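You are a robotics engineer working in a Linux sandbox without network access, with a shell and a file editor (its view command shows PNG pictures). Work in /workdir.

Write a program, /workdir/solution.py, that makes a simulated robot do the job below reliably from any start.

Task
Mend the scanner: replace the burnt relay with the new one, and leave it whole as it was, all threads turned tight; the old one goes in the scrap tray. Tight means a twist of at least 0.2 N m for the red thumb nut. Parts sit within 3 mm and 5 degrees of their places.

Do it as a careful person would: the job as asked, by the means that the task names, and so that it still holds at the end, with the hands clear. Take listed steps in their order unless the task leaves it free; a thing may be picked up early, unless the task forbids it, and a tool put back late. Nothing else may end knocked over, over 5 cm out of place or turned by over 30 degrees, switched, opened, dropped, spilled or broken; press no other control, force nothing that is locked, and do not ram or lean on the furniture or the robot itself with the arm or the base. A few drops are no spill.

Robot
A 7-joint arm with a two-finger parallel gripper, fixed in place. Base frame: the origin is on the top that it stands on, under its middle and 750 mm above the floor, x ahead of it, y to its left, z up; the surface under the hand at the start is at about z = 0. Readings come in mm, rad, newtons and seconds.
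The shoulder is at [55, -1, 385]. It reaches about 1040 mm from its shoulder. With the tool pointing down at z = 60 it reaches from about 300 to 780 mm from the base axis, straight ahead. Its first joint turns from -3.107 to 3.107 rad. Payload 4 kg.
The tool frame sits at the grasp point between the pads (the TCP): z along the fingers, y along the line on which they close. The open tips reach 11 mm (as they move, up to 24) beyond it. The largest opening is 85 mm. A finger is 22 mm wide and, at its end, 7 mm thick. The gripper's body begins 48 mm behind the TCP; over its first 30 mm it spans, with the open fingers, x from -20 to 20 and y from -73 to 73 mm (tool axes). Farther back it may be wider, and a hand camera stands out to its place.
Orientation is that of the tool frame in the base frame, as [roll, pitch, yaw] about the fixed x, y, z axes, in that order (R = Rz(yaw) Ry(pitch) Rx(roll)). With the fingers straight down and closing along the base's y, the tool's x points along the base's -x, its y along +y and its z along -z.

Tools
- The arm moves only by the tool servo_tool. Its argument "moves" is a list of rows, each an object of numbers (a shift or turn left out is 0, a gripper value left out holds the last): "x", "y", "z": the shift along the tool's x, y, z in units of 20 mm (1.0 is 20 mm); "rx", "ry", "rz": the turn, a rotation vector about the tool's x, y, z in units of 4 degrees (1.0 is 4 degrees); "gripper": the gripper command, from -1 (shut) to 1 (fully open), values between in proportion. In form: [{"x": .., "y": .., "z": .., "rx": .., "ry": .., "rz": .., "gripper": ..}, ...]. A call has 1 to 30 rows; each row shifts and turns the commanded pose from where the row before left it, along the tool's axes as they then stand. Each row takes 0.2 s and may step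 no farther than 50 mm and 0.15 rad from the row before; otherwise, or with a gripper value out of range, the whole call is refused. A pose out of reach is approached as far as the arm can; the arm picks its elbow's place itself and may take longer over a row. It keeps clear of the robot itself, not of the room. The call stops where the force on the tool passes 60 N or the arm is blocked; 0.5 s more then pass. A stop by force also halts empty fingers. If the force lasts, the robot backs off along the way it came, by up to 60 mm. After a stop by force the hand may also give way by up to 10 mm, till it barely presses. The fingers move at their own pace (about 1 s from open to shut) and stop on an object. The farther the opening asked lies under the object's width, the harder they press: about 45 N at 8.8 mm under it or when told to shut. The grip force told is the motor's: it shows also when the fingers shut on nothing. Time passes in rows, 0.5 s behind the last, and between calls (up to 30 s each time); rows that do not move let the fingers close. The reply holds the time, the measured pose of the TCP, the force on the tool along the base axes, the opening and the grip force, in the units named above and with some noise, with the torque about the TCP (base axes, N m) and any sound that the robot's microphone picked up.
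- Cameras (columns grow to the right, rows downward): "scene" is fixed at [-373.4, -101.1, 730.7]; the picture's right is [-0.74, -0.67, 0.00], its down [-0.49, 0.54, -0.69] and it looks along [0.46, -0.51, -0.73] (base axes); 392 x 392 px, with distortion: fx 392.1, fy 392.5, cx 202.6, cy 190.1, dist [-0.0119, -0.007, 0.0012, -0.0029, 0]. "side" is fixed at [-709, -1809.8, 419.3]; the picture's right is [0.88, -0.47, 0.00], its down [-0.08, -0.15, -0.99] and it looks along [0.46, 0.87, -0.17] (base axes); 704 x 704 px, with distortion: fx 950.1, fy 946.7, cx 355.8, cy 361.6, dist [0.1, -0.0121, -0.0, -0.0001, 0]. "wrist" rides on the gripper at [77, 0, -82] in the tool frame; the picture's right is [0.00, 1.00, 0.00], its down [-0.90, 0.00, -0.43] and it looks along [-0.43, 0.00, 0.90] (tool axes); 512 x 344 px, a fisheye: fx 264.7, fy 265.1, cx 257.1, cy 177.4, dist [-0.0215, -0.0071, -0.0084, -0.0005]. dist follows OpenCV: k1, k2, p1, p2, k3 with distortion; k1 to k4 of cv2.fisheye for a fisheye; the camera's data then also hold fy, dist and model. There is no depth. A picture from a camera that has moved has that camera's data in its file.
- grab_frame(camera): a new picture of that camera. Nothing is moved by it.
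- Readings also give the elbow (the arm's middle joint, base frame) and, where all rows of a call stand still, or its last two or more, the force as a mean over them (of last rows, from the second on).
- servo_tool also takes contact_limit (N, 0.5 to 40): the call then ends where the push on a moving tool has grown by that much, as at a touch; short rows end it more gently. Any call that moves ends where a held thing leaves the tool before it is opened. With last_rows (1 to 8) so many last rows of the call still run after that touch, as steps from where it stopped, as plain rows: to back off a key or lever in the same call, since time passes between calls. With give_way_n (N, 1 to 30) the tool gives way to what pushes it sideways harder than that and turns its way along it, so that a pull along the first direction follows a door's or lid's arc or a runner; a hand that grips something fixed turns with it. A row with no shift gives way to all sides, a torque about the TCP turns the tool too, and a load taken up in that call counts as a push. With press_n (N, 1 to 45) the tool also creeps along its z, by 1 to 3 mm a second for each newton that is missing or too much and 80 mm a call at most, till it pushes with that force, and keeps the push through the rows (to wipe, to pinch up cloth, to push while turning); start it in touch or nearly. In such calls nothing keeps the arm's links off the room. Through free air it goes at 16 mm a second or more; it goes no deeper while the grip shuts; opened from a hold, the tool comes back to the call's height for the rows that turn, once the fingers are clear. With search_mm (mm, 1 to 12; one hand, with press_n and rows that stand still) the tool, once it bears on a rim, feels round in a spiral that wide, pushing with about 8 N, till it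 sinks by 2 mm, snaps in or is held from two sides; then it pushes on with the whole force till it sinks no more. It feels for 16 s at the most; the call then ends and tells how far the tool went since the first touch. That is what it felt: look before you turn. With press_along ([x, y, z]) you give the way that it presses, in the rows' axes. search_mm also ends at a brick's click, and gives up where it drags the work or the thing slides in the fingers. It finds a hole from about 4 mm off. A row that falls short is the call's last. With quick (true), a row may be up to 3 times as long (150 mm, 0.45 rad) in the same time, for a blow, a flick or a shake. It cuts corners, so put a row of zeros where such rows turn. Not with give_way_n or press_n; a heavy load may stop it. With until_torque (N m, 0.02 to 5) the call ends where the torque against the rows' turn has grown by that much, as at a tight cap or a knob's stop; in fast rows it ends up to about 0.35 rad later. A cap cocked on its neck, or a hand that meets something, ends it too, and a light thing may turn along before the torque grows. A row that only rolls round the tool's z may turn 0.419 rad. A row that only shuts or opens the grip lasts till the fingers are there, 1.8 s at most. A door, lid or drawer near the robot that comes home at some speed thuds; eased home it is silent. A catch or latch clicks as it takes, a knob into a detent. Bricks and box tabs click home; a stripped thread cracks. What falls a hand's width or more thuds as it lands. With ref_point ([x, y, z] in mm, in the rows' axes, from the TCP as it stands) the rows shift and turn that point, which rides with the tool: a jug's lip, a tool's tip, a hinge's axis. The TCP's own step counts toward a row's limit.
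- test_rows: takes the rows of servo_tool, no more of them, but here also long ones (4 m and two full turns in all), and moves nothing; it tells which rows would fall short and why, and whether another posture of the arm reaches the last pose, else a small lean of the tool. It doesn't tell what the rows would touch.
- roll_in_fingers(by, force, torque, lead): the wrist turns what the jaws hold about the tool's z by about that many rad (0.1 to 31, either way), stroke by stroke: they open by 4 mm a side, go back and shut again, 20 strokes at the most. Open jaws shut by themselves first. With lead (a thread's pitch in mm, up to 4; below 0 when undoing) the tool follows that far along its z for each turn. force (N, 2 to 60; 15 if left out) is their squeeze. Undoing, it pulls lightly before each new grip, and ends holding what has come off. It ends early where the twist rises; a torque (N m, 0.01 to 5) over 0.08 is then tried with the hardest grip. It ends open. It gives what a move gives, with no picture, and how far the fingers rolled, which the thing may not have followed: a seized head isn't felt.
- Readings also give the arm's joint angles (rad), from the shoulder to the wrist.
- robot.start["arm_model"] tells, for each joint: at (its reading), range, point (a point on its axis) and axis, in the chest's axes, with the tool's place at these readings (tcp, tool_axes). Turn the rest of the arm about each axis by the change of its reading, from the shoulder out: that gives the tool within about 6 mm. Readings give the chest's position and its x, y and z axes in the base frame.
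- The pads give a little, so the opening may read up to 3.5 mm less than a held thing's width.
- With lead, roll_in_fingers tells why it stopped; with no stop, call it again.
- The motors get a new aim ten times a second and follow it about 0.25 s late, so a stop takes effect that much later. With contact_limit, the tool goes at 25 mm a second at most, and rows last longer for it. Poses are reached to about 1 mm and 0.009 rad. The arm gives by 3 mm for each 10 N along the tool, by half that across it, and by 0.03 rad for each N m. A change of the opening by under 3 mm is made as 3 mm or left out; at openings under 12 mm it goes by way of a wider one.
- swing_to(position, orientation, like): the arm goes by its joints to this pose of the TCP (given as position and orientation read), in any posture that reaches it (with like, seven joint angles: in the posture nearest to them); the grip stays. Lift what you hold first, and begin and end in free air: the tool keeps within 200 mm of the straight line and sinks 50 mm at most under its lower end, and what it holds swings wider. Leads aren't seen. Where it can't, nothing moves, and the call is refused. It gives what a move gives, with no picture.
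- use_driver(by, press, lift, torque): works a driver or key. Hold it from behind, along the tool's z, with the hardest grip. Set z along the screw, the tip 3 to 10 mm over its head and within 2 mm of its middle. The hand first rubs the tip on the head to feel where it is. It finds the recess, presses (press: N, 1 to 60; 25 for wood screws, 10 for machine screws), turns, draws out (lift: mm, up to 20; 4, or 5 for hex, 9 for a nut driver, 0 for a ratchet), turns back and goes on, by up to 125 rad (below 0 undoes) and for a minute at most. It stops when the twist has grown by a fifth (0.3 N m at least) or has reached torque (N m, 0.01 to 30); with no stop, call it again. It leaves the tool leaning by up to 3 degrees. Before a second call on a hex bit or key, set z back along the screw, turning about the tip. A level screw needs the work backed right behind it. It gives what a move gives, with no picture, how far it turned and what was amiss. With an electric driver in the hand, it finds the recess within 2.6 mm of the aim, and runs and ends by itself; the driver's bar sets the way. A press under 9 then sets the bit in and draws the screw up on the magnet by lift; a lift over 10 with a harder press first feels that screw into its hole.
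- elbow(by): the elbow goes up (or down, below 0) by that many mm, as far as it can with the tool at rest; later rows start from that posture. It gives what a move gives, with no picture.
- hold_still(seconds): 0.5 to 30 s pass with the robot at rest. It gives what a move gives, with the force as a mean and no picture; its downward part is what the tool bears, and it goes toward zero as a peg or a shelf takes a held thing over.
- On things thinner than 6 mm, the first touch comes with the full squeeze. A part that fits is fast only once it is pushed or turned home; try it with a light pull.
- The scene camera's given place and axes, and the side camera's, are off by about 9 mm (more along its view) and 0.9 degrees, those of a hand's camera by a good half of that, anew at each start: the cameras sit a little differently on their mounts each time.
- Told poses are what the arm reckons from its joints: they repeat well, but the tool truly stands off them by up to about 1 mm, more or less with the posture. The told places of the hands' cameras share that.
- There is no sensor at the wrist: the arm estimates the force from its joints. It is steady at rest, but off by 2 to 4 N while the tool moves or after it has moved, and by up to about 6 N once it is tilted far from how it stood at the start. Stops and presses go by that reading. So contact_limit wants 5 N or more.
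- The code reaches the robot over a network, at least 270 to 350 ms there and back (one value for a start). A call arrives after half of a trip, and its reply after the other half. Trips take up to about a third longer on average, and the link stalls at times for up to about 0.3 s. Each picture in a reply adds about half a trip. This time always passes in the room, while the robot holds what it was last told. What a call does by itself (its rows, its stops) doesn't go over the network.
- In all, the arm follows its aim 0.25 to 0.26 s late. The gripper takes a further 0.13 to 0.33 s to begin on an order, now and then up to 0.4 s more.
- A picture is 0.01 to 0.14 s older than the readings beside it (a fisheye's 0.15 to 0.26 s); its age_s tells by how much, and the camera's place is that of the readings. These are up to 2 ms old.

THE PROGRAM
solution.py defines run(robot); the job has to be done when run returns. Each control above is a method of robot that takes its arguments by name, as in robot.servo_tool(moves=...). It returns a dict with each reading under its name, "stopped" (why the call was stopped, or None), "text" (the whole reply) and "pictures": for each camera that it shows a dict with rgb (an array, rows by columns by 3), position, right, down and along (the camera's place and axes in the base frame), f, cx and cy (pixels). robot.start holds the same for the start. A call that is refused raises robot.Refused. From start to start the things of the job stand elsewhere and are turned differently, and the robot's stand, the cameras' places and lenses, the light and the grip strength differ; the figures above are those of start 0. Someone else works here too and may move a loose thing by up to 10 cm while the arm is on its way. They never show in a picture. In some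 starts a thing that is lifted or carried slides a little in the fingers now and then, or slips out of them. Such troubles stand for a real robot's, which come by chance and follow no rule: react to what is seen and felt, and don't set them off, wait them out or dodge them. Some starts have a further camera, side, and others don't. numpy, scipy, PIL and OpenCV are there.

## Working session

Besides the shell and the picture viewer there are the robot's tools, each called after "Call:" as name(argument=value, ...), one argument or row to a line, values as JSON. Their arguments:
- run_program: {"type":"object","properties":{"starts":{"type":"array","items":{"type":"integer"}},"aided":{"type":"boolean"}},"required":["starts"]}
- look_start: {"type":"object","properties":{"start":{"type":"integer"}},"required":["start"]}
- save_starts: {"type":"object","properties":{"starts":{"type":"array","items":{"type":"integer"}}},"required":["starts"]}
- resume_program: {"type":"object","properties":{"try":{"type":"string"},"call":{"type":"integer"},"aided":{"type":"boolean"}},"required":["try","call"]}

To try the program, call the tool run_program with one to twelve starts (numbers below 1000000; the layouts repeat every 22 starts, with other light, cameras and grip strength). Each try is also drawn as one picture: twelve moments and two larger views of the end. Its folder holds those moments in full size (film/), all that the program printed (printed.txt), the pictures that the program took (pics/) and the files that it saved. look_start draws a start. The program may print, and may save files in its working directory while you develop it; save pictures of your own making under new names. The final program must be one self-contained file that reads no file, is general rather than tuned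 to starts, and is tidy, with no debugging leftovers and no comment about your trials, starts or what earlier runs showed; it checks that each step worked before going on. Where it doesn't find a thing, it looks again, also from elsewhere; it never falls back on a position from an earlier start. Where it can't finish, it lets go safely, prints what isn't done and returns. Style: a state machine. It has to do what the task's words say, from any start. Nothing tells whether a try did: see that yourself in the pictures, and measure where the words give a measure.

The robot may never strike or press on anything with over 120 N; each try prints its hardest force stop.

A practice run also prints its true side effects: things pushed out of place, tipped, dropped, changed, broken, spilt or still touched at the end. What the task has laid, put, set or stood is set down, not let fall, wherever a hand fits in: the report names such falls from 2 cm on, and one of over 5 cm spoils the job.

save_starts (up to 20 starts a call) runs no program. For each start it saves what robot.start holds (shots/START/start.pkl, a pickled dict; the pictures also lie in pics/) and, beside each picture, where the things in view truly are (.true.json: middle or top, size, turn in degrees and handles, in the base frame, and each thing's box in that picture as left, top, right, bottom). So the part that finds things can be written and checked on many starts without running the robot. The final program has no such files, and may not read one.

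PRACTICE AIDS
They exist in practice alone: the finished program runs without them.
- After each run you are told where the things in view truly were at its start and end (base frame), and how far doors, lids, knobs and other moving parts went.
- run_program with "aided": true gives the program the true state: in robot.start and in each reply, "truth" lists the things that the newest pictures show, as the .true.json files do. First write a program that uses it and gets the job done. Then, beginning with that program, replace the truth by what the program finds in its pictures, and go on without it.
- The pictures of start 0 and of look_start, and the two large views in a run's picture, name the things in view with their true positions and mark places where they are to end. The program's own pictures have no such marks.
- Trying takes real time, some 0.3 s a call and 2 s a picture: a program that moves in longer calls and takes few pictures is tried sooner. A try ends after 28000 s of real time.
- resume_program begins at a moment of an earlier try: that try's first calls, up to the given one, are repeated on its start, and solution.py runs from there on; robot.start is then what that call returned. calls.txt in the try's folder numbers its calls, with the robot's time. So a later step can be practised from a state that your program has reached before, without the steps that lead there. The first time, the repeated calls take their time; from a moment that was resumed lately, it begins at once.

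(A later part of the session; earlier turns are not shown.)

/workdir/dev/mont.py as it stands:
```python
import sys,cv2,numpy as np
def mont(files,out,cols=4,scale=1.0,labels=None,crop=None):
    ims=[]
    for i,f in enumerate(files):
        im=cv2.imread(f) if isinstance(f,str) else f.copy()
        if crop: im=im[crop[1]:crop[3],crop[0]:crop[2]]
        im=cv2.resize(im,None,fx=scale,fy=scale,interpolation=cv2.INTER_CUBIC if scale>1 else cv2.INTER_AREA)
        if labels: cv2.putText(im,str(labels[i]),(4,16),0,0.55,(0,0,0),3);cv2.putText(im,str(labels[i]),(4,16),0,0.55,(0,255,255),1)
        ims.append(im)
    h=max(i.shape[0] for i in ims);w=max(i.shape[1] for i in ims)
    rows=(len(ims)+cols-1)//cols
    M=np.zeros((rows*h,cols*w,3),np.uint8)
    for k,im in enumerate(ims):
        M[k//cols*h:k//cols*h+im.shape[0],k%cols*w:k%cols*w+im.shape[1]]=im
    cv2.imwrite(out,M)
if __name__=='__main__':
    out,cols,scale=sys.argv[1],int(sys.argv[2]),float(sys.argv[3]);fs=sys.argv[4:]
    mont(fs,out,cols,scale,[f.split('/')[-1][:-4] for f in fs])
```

View /tmp/a.png

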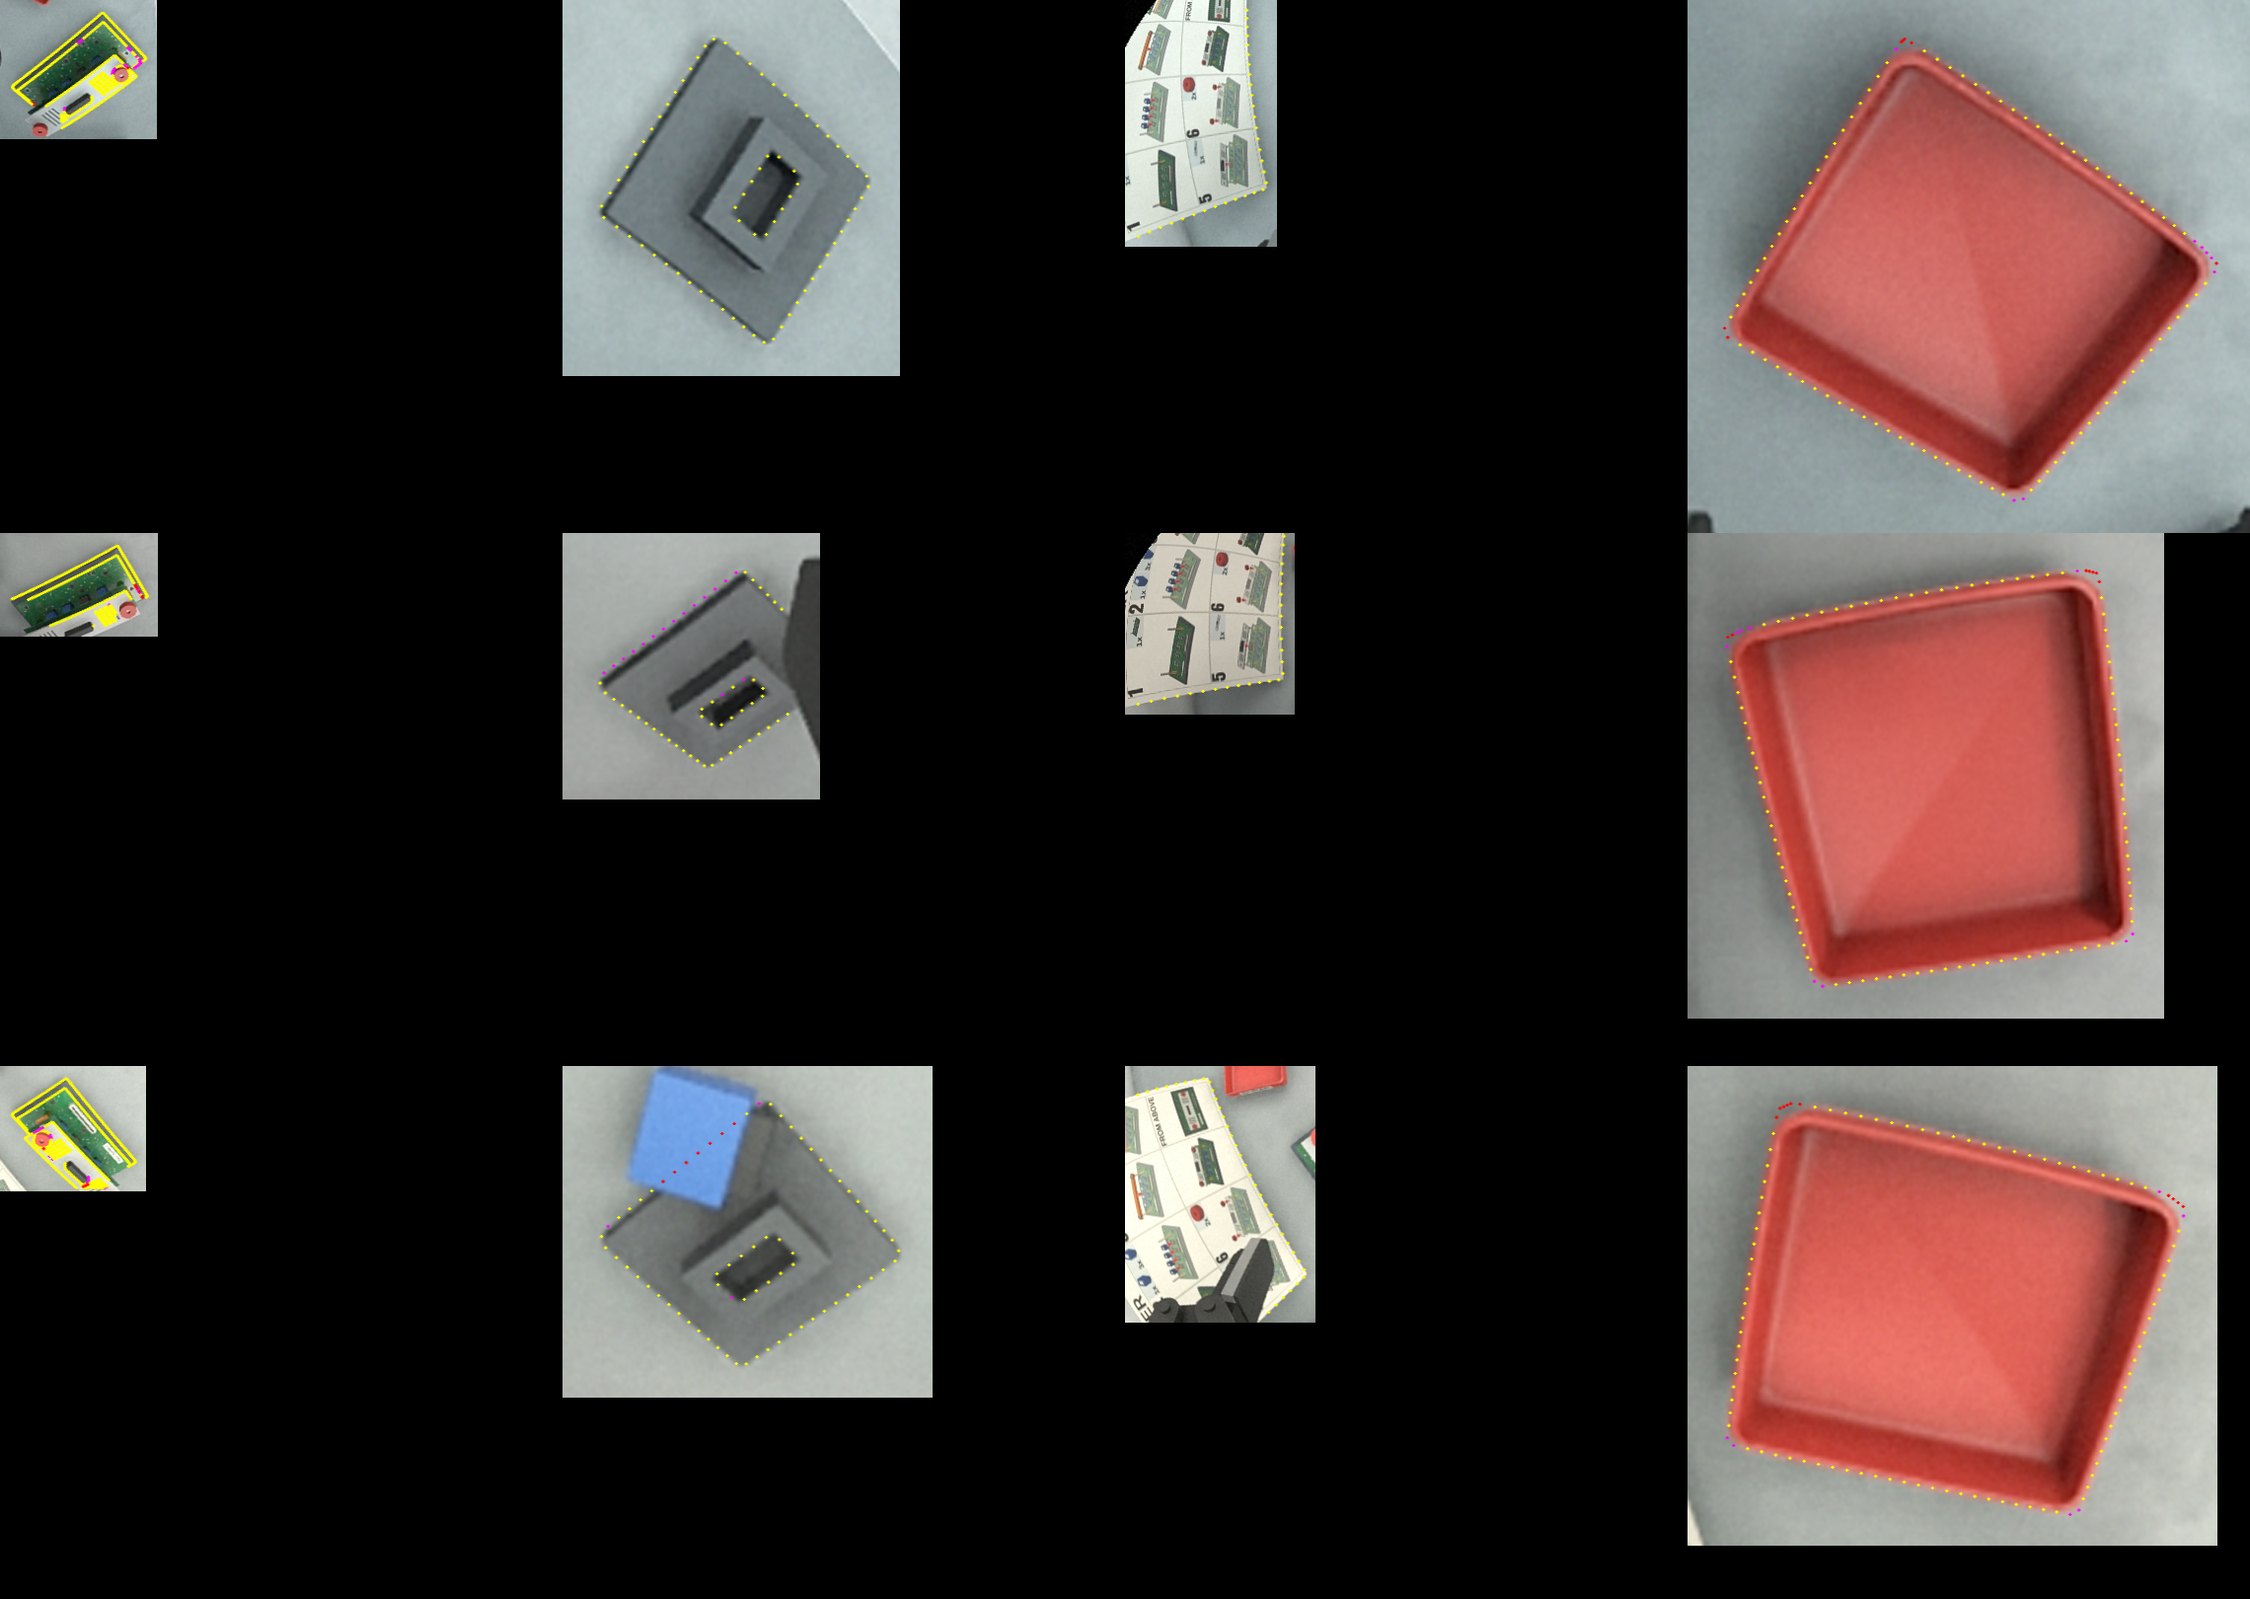

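```bash
cd /workdir; ls; ls dev src runs; cat src/10_head.py src/20_shapes.py src/40_view.py
```

```text
dev
pics
runs
shots
solution.py
src
start0
dev:
cal13.pkl
cam.py
crop.py
dims.py
e1.py
e10.py
e2.py
e3.py
e4.py
e5.py
e6.py
e7.py
e8.py
e9.py
lay.py
lib0.py
lib1.py
mont.py
summ.py
vis.py

runs:
003_start13
004_start2
005_start2
006_start2
007_start2
008_start2
009_start2
010_start2
011_start2
012_start2
013_start0
013_start1
013_start11
013_start15
013_start16
013_start21
013_start3
013_start4
013_start5
013_start6
013_start8
013_start9

src:
10_head.py
20_shapes.py
40_view.py
"""Replace the burnt relay of the scanner and close the scanner again.

Lengths are in mm, forces in N, headings and leans in degrees.  A pose is a
4 x 4 matrix in the base frame unless its name says otherwise.
"""
import cv2
import numpy as np
from scipy.spatial.transform import Rotation


# ---------------------------------------------------------------- geometry

UP = np.array([0.0, 0.0, 1.0])
ARM_AXIS = np.array([60.0, 0.0, 0.0])


def pose(position=(0, 0, 0), axes=np.eye(3)):
    matrix = np.eye(4)
    matrix[:3, :3], matrix[:3, 3] = axes, position
    return matrix


def turn(vector):
    return Rotation.from_rotvec(vector).as_matrix()


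def turn_vector(axes):
    return Rotation.from_matrix(axes).as_rotvec()


def flat(x, y, heading=0.0, z=0.0):
    """An upright pose."""
    return pose((x, y, z), turn(UP * np.radians(heading)))


def down(heading, lean=0.0):
    """Tool axes with the camera side toward heading; a lean swings the fingers that way too."""
    return turn(UP * np.radians(heading)) @ np.diag([1.0, -1.0, -1.0]) @ turn([0, np.radians(lean), 0])


def shifted(matrix, shift):
    return pose(matrix[:3, 3] + shift, matrix[:3, :3])


def at_height(matrix, z):
    return shifted(matrix, UP * (z - matrix[2, 3]))


def apply(matrix, points):
    return np.asarray(points, float) @ matrix[:3, :3].T + matrix[:3, 3]


def inverse(matrix):
    return pose(-matrix[:3, 3] @ matrix[:3, :3], matrix[:3, :3].T)


def unit(heading):
    return np.array([np.cos(np.radians(heading)), np.sin(np.radians(heading)), 0.0])


def bearing(vector):
    return np.degrees(np.arctan2(vector[1], vector[0]))


def wrap(angle, period=360.0):
    return (angle + period / 2) % period - period / 2


def azimuth(point):
    return bearing(point[:2] - ARM_AXIS[:2])


def radius(point):
    return np.hypot(point[..., 0] - ARM_AXIS[0], point[..., 1] - ARM_AXIS[1])


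def apart(a, b):
    """Level distance between two poses."""
    return np.linalg.norm(a[:2, 3] - b[:2, 3])


def angle_between(a, b):
    return np.degrees(np.arccos(np.clip(a @ b, -1, 1)))


def finger_reach(opening):
    """How far the finger tips stand beyond the TCP."""
    return np.sqrt(57.15 ** 2 - (opening / 2 - 5.3) ** 2) - 33.15


# ---------------------------------------------------------------- shapes

# A tone is a mix of red, green and blue that is higher inside a shape than around it.
RED = np.array([1.0, -0.5, -0.5])
GREEN = np.array([-0.8, 1.3, -0.5])
BLUE = np.array([-0.8, -0.2, 1.0])
ORANGE = np.array([1.0, -0.3, -0.7])
LIGHT = np.array([0.33, 0.34, 0.33])
WHITE_ON_BLUE = np.array([0.8, 0.2, 0.0])
WHITE_ON_ORANGE = np.array([0.0, 0.2, 0.8])
DARK = -LIGHT


def rectangle(length, width, x=0.0, y=0.0):
    return np.array([[1, 1], [-1, 1], [-1, -1], [1, -1]]) * [length / 2, width / 2] + [x, y]


def circle(diameter, x=0.0, y=0.0, sides=24):
    angles = np.arange(sides) * 2 * np.pi / sides
    return np.stack([np.cos(angles), np.sin(angles)], 1) * diameter / 2 + [x, y]


class Shape:
    """Convex blocks and flat marks, kept as points on their edges and as planes that hide."""

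    def __init__(self, spacing=4.0):
        self.spacing = spacing
        self.edges = np.zeros((0, 6, 3))    # point, tangent, outward, two face normals, tone
        self.solids = []
        self.corners = np.zeros((0, 3))

    def _edge(self, start, end, outward, first, second, tone):
        length = np.linalg.norm(end - start)
        count = max(1, int(length / self.spacing + 0.37))
        rows = np.tile([start, (end - start) / length, outward, first, second, tone], (count, 1, 1))
        rows[:, 0] += np.outer((np.arange(count) + 0.5) / count, end - start)
        self.edges = np.concatenate([self.edges, rows])

    @staticmethod
    def _sides(outline, z):
        points = np.column_stack([outline, np.full(len(outline), z)])
        following = np.roll(points, -1, 0)
        normals = np.cross(following - points, UP)
        return points, following, normals / np.linalg.norm(normals, axis=1, keepdims=True)

    def mark(self, outline, z, tone, facing=1):
        for start, end, normal in zip(*self._sides(outline, z)):
            self._edge(start, end, normal, UP * facing, np.zeros(3), tone)
        return self

    def block(self, outline, low, high, tone=None):
        points, following, normals = self._sides(outline, low)
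        rise = UP * (high - low)
        offsets = np.append((points * normals).sum(1), [high, -low])
        self.solids.append((np.vstack([normals, UP, -UP]), offsets))
        self.corners = np.vstack([self.corners, points, points + rise])
        if tone is not None:
            for start, end, normal, before in zip(points, following, normals, np.roll(normals, 1, 0)):
                self._edge(start, end, normal - UP, normal, -UP, tone)
                self._edge(start + rise, end + rise, normal + UP, normal, UP, tone)
                self._edge(start, start + rise, normal + before, normal, before, tone)
        return self

    def add(self, other, place=np.eye(4), edges=True):
        """Take in another shape; without its edges it only hides."""
        if edges:
            rows = other.edges.copy()
            rows[:, :5] = rows[:, :5] @ place[:3, :3].T
            rows[:, 0] += place[:3, 3]
            self.edges = np.concatenate([self.edges, rows])
        for normals, offsets in other.solids:
            normals = normals @ place[:3, :3].T
            self.solids.append((normals, offsets + normals @ place[:3, 3]))
        self.corners = np.vstack([self.corners, apply(place, other.corners)])
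        return self

    def hides(self, eye, points, skin=0.15):
        """Which points lie behind a block, seen from the eye."""
        hidden = np.zeros(len(points), bool)
        for normals, offsets in self.solids:
            speed = (points - eye) @ normals.T
            speed[np.abs(speed) < 1e-9] = 1e-9
            crossing = (offsets - skin - normals @ eye) / speed
            enter = np.where(speed < 0, crossing, 0).max(1)
            leave = np.where(speed > 0, crossing, 1).min(1)
            hidden |= np.maximum(enter, 0) < np.minimum(leave, 1)
        return hidden

    def outline(self, eye):
        """The edge points that show as a border of the shape, seen from the eye."""
        sight = eye - self.edges[:, 0]
        sight /= np.linalg.norm(sight, axis=1, keepdims=True)
        first, second = (self.edges[:, 3] * sight).sum(1), (self.edges[:, 4] * sight).sum(1)
        is_mark = ~self.edges[:, 4].any(1)
        rows = self.edges[np.where(is_mark, first > 0.2, first * second < 0)]
        return rows[~self.hides(eye, rows[:, 0] + 0.3 * rows[:, 2])]


def hand_shape(opening):
    """The fingers and their links, in the tool frame."""
    shape, half, tip = Shape(), opening / 2, finger_reach(opening)
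    for side in (-1, 1):
        shape.block(rectangle(25, 10, 0, side * (half + 4.5)), tip - 40, tip + 1)
        shape.block(rectangle(31, 32, 0, side * (half + 15)), tip - 62, tip - 36)
        shape.block(rectangle(42, 68, 0, side * 43), -100, tip - 52)
    return shape.block(rectangle(48, 60), -120, -52)


# ---------------------------------------------------------------- pictures

class View:
    """One picture with its camera; a hand's view also knows the tool's pose and the fingers."""

    def __init__(self, picture, tool=None, opening=None, mount=np.zeros(6)):
        self.image = cv2.GaussianBlur(np.asarray(picture['rgb'], np.float32), (0, 0), 0.6)
        self.told = pose(picture['position'], np.array([picture[k] for k in ('right', 'down', 'along')]).T)
        self.focal = np.array([picture['f'], picture.get('fy', picture['f'])])
        self.centre = np.array([picture['cx'], picture['cy']])
        self.fisheye = picture.get('model') == 'fisheye'
        self.distortion = np.append(picture.get('dist', []), np.zeros(5))
        self.tool, self.mount = tool, mount
        self.hand = Shape() if tool is None else Shape().add(hand_shape(opening), tool)

    def camera(self, mount=None):
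        mount = self.mount if mount is None else mount
        return self.told @ pose(mount[:3], turn(np.radians(mount[3:])))

    @property
    def eye(self):
        return self.camera()[:3, 3]

    def project(self, points, mount=None):
        """Pixels of points; those outside the lens's field go far off the picture."""
        local, k = apply(inverse(self.camera(mount)), points), self.distortion
        off_axis = np.hypot(local[..., 0], local[..., 1]) + 1e-9
        angle = np.arctan2(off_axis, local[..., 2])
        if self.fisheye:
            plane = local[..., :2] * (angle * np.polyval([*k[3::-1], 1], angle ** 2) / off_axis)[..., None]
        else:
            x, y = (local[..., i] / np.maximum(local[..., 2], 1e-3) for i in (0, 1))
            square = x * x + y * y
            gain = np.polyval([k[4], k[1], k[0], 1], square)
            plane = np.stack([x * gain + 2 * k[2] * x * y + k[3] * (square + 2 * x * x),
                              y * gain + 2 * k[3] * x * y + k[2] * (square + 2 * y * y)], -1)
        plane[angle > (0.98 if self.fisheye else 0.85)] = -10
        return plane * self.focal + self.centre

    def inside(self, pixels, margin=2):
        height, width = self.image.shape[:2]
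        return ((pixels >= margin) & (pixels <= [width - 1 - margin, height - 1 - margin])).all(-1)

    def colours(self, pixels):
        pixels = np.asarray(pixels, np.float32)
        return cv2.remap(self.image, pixels[..., 0], pixels[..., 1], cv2.INTER_LINEAR,
                         borderMode=cv2.BORDER_REPLICATE)

    def shows(self, points):
        points = np.asarray(points, float)
        hidden = self.hand.hides(self.eye, points.reshape(-1, 3), 0).reshape(points.shape[:-1])
        return self.inside(self.project(points)) & ~hidden


class Borders:
    """Where a view shows the borders of a shape, looked for within so many pixels of its pose."""

    def __init__(self, view, shape, place, reach):
        rows = shape.outline(apply(inverse(place), view.eye))
        rows = rows[view.shows(apply(place, rows[:, 0] + rows[:, 2]))]
        pixels, ahead, outward = (view.project(apply(place, rows[:, 0] + step))
                                  for step in (0, 0.1 * rows[:, 1], 0.1 * rows[:, 2]))
        good = view.inside(pixels) & view.inside(ahead) & (np.linalg.norm(ahead - pixels, axis=1) > 1e-3)
        rows, pixels, along, outward = rows[good], pixels[good], (ahead - pixels)[good], (outward - pixels)[good]
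        along /= np.linalg.norm(along, axis=1, keepdims=True)
        normals = along[:, ::-1] * [1, -1]
        self.normals = normals * np.sign((normals * outward).sum(1, keepdims=True))
        self.view, self.points = view, rows[:, 0]
        self.offsets, self.strength = np.zeros(len(rows)), np.zeros(len(rows))
        if len(rows):
            self._search(pixels, along, rows[:, 5], reach)
        self.targets = (pixels * self.normals).sum(1) + self.offsets

    def _search(self, pixels, along, tones, reach):
        steps = np.arange(-reach - 1.5, reach + 1.6, 0.5)
        lines = pixels[:, None] + steps[None, :, None] * self.normals[:, None]
        colours = sum(self.view.colours(lines + side * along[:, None]) for side in (-0.8, 0, 0.8)) / 3
        profile = np.einsum('nsc,nc->ns', colours, tones)
        drop, steps = profile[:, :-4] - profile[:, 4:], steps[2:-2]
        before, middle, after = drop[:, :-2], drop[:, 1:-1], drop[:, 2:]
        peaks = np.where((middle >= before) & (middle > after), np.maximum(middle, 0), 0)
        best = (np.sqrt(peaks) * np.exp(-0.5 * (steps[1:-1] / reach) ** 2)).argmax(1)
        before, middle, after, peak = (a[np.arange(len(best)), best] for a in (before, middle, after, peaks))
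        fraction = (before - after) / np.minimum(before - 2 * middle + after, -1e-6)
        self.offsets = steps[1:-1][best] + 0.25 * np.clip(fraction, -1, 1)
        self.strength = np.clip((peak - 4) / 16, 0, 1)

    def misses(self, place, mount=None):
        return (self.view.project(apply(place, self.points), mount) * self.normals).sum(1) - self.targets


def settle(measure, start, play, reaches):
    """Fit parameters to borders; measure(values, reach) gives a miss function and the borders' strength.

    Each parameter is held to its start within its play, and a play of 0 fixes it.  The last
    parameter is the pixels by which blur swells every shape.
    """
    values, play = np.array(start, float), np.array(play, float)
    free = np.flatnonzero(play)
    for reach in reaches:
        miss, strength = measure(values, reach)
        if len(strength) < 6:
            break
        base = miss(values)
        slopes = np.stack([(miss(values + 0.02 * np.eye(len(values))[i]) - base) / 0.02 for i in free], 1)
        step = np.zeros(len(free))
        for scale in np.geomspace(reach, max(0.5, reach / 5), 5):
            weights = strength / (1 + ((base + slopes @ step) / scale) ** 2) ** 2 / max(0.6, scale) ** 2
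            normal = slopes.T @ (slopes * weights[:, None]) + np.diag(play[free] ** -2.0)
            step = -np.linalg.solve(normal, slopes.T @ (weights * base) + (values - start)[free] / play[free] ** 2)
        values[free] += step
    miss, strength = measure(values, 2.0)
    support = strength * np.exp(-0.5 * (miss(values) / 0.9) ** 2)
    return values, support.sum() / max(len(support), 12)


def nudged(place, values, axes=np.eye(3)):
    """A pose shifted (mm) and turned about its origin (degrees) along the given axes."""
    return pose(place[:3, 3] + axes @ values[:3], turn(axes @ np.radians(values[3:6])) @ place[:3, :3])


def fit(views, shape, place, play, axes=np.eye(3), reaches=(6, 4, 3, 2, 2)):
    """The pose that lays a shape's borders on the views, and the share of them that is confirmed."""
    def measure(values, reach):
        found = [Borders(view, shape, nudged(place, values, axes), reach) for view in views]
        return (lambda v: np.concatenate([b.misses(nudged(place, v, axes)) for b in found]) + v[6],
                np.concatenate([b.strength for b in found]))

    values, quality = settle(measure, np.zeros(7), [*play, 0.15], reaches)
    return nudged(place, values, axes), quality


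def fit_mount(views, shape, place):
    """How the hand's camera truly sits, from views of one thing on the bench from several sides."""
    def measure(values, reach):
        for view in views:
            view.mount = values[6:12]
        found = [Borders(view, shape, nudged(place, values), reach) for view in views]
        return (lambda v: np.concatenate([b.misses(nudged(place, v), v[6:12]) for b in found]) + v[12],
                np.concatenate([b.strength for b in found]))

    start = np.concatenate([np.zeros(6), views[0].mount, [0]])
    play = [20, 20, 0, 0, 0, 10, 5, 5, 5, 0.7, 0.7, 0.7, 0.3]
    values, quality = settle(measure, start, play, (14, 12, 9, 6, 4, 3, 2, 2))
    return values[6:12], nudged(place, values), quality
```

```bash
cd /workdir; cat dev/vis.py dev/lib1.py dev/e10.py dev/lay.py
```

```text
import sys,glob,json,os,pickle,re
sys.path.insert(0,'/workdir/dev')
from mont import mont
import cam
for f in sorted(glob.glob('/workdir/src/*.py')): exec(compile(open(f).read(),f,'exec'),globals())
np.set_printoptions(precision=2,suppress=True,linewidth=170)
_d=pickle.load(open('/workdir/shots/0/start.pkl','rb')); _p=_d['pictures']['wrist']
TOOL_IN_CAM=inverse(pose(_p['position'],np.array([_p[k] for k in ('right','down','along')]).T))@pose(_d['position'],Rotation.from_euler('xyz',_d['orientation']).as_matrix())
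def lv(path,opening=85,mount=np.zeros(6)):
    path=path[:-4] if path.endswith('.png') else path
    p=cam.load(path)
    if 'wrist' not in path: v=View(p)
    else: v=View(p,View(p).told@TOOL_IN_CAM,opening,np.array(mount,float))
    v.rgb=p['rgb']; v.path=path; return v
def draw(view,items,k=2,crop=True,reach=2,pad=12):
    im=cv2.resize((255*(view.rgb[:,:,::-1]/255.)**0.8).astype(np.uint8),None,fx=k,fy=k,interpolation=cv2.INTER_CUBIC); al=[]
    for shape,place in items:
        b=Borders(view,shape,place,reach); uv=view.project(apply(place,b.points)); al.append(uv)
        for u,s,o in zip(uv,b.strength,b.offsets):
            col=(0,255,255) if s>.3 and abs(o)<.6 else (255,0,255) if s>.3 else (0,0,255)
            cv2.circle(im,tuple(np.round(((u+.5)*k-.5)*16).astype(int)),16,col,-1,cv2.LINE_AA,4)
    al=np.vstack(al)
    if crop and len(al):
        lo=np.maximum(al.min(0)-pad,0).astype(int)*k; hi=(al.max(0)+pad).astype(int)*k; im=im[lo[1]:hi[1],lo[0]:hi[0]]
    return im
def wr(run): return sorted(glob.glob(f'/workdir/runs/{run}/pics/*wrist.png'))
def vec(T): return np.array([*T[:3,3],*np.degrees(Rotation.from_matrix(T[:3,:3]).as_euler('xyz'))])
import numpy as np, cv2, pickle, json
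from scipy.spatial.transform import Rotation as Rot
np.set_printoptions(precision=2,suppress=True,linewidth=160)
def Rof(r): return Rot.from_euler('xyz',r['orientation']).as_matrix()
def down(yaw,tilt=0.0):
    """tool x points along heading yaw (deg); tilt>0 swings the fingers toward tool +x"""
    a=np.radians(yaw); x=np.array([np.cos(a),np.sin(a),0]); z=np.array([0,0,-1.]); y=np.cross(z,x)
    return np.stack([x,y,z],1)@Rot.from_rotvec([0,np.radians(tilt),0]).as_matrix()
def hv(yaw): return np.array([np.cos(np.radians(yaw)),np.sin(np.radians(yaw)),0])
Z=np.array([0,0,1.])
SKIP=('time','position','orientation','wrist_force','torque','opening','grip_force','joint angles','elbow','chest','joints allow')
class Arm:
    def __init__(s,robot):
        s.r=robot; s.truth=[]; s.upd(robot.start); s.sync()
    def sync(s): s.cp=s.p.copy(); s.cR=s.R.copy()
    def upd(s,rep):
        s.last=rep
        if 'position' in rep:
            s.p=np.array(rep['position'],float); s.R=Rof(rep)
        if rep.get('truth'): s.truth=rep['truth']
        return rep
    def rows(s,p,R,step=40,ang=0.13,grip=None):
        p=np.array(p,float)
        def split(p,R):
            ax=np.cross([0,0,-1.],R[:,2]); n=np.linalg.norm(ax)
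            sw=ax/max(n,1e-9)*np.arctan2(n,-R[2,2])
            x=Rot.from_rotvec(-sw).apply(R[:,0]); az=np.arctan2(p[1],p[0]-60)
            return sw,az+(np.arctan2(x[1],x[0])-az+np.pi)%(2*np.pi)-np.pi
        s0,h0=split(s.cp,s.cR); s1,h1=split(p,R)
        q7=s.last['joint angles'][6]; az=np.arctan2(s.cp[1],s.cp[0]-60)
        if abs(h0-az-q7)>np.pi: h0-=np.sign(h0-az-q7)*2*np.pi
        n=max(1,int(np.ceil(max(np.linalg.norm(p-s.cp)/step,(abs(h1-h0)+np.linalg.norm(s1-s0))/ang))))
        out=[]; Ri=s.cR
        for i in range(1,n+1):
            f=i/n
            Rn=Rot.from_rotvec(s0+(s1-s0)*f).as_matrix()@down(np.degrees(h0+(h1-h0)*f))
            t=Ri.T@(p-s.cp)/n/20; w=Rot.from_matrix(Ri.T@Rn).as_rotvec()/np.radians(4); Ri=Rn
            row=dict(x=t[0],y=t[1],z=t[2],rx=w[0],ry=w[1],rz=w[2])
            if grip is not None: row['gripper']=grip/42.5-1
            out.append({k:float(v) for k,v in row.items()})
        return out
    def fine(s,p,R=None,n=3,tol=0.3,**kw):
        R=s.cR if R is None else R; p=np.array(p,float)
        s.go(p,R,**kw)
        for i in range(n):
            if np.linalg.norm(s.p-p)<tol: break
            s.go(s.cp+(p-s.p),R)
    def show(s,tag):
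        r=s.last
        extra=[l for l in r['text'].split('\n') if not l.startswith(SKIP)]
        print(tag,r['time'],s.p,'e',np.round(s.p-s.cp,1),np.round(1000*Rot.from_matrix(s.R@s.cR.T).as_rotvec()),'F',r['wrist_force'],'T',r['torque'],'op',r['opening'],r['grip_force'],*[e[:70] for e in extra if not e.startswith('mean')])
    def go(s,p,R=None,step=40,grip=None,still=0,**kw):
        R=s.cR if R is None else R
        rows=s.rows(p,R,step,grip=grip)+[{}]*still
        while rows:
            s.upd(s.r.servo_tool(moves=rows[:30],**kw)); rows=rows[30:]
            if s.last['stopped'] or 'out of reach' in s.last['text']: break
        s.cp=np.array(p,float); s.cR=R
        s.show('go')
        if s.last['stopped'] or 'press_n' in kw: s.sync()
        if 'out of reach' in s.last['text']: raise RuntimeError('reach')
        return s.last
    def grip(s,mm):
        s.upd(s.r.servo_tool(moves=[{'gripper':float(np.clip(mm/42.5-1,-1,1))}])); s.show('grip %s'%mm); return s.last
    def roll(s,**kw):
        s.upd(s.r.roll_in_fingers(**kw)); s.show('roll %s'%kw); s.sync(); return s.last
    def pic(s,cam='wrist',tag=''):
        rep=s.r.grab_frame(camera=cam)
        if rep.get('truth'): s.truth=rep['truth']
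        print('pic',cam,tag)
        return rep['pictures'][cam]
    def thing(s,name):
        return [x for x in s.truth if x['name']==name and 'centre' in x]
def run(robot):
    a=Arm(robot); A=np.array([60,0,0.]); seen={}
    def pic(tag):
        a.pic(tag=tag)
        for t in a.truth:
            if 'centre' in t: seen[t['name']]=t
    def pol(p): return np.hypot(p[0]-60,p[1]),np.degrees(np.arctan2(p[1],p[0]-60))
    for t in a.truth:
        if 'centre' in t: seen[t['name']]=t
    sc=seen['relay scanner']; c=np.array(sc['centre'])*[1,1,0]; r,az=pol(c); yaw=(sc['yaw']-az+90)%180-90+az
    a.go(a.p*[1,1,0]+Z*max(a.p[2],335))
    a.go(A+hv(az)*330+Z*335,down(az,15)); pic('A')
    a.go(A+hv(az)*560+Z*335,down(az,15)); pic('B')
    for h in (-90,0,90):
        a.go(c+Z*180,down(yaw+h)); pic('cal%d'%h)
    a.go(c+Z*180,down(az+165)); pic('cal180')
    a.go(c+Z*200,down(az))
    for name,z,hs in (('new relay',110,(-50,50)),('scrap tray',150,(0,))):
        if name not in seen: print('unseen',name); continue
        p=np.array(seen[name]['centre'])*[1,1,0]; r,az2=pol(p); p=A+hv(az2)*min(r,690)
        a.go(p+Z*200,down(az2+hs[0]))
        for h in hs: a.go(p+Z*z,down(az2+h)); pic(name)
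        a.go(p+Z*200)
    json.dump(seen,open('seen.json','w'))
import sys,pickle; sys.path.insert(0,'/workdir/dev')
from cam import *
np.set_printoptions(precision=0,suppress=True,linewidth=200)
def T(s):
    t={}
    for k in (s+22,s):
        if k<40:
            for n,v in truth(k).items():
                if 'centre' in v: t[n]=v
    return t
if __name__=='__main__':
  for s in range(22):
    t=T(s); d=pickle.load(open(f'/workdir/shots/{s}/start.pkl','rb'))
    sc=np.array(t['relay scanner']['centre'][:2])-[60,0]; az=np.degrees(np.arctan2(sc[1],sc[0]))
    y=t['scanner leaflet']['yaw'] if 'scanner leaflet' in t else round(az/45)*45
    y=(y-az+90)%180-90+az
    a=np.radians(y); M=np.array([[np.cos(a),np.sin(a)],[-np.sin(a),np.cos(a)]])
    f=lambda n:(M@(np.array(t[n]['centre'][:2])-[60,0])) if n in t else None
    print(s,'b',round(y),'leaf',f('scanner leaflet'),'scan',f('relay scanner'),round((t['relay scanner']['yaw']-y+180)%360-180),'tray',f('scrap tray'),'rel',f('new relay'),round((t['new relay']['yaw']-y+180)%360-180) if 'new relay' in t else None,t.get('new relay',{}).get('tilt'),'hand',M@(np.array(d['position'][:2])-[60,0]),d['position'][2])
```

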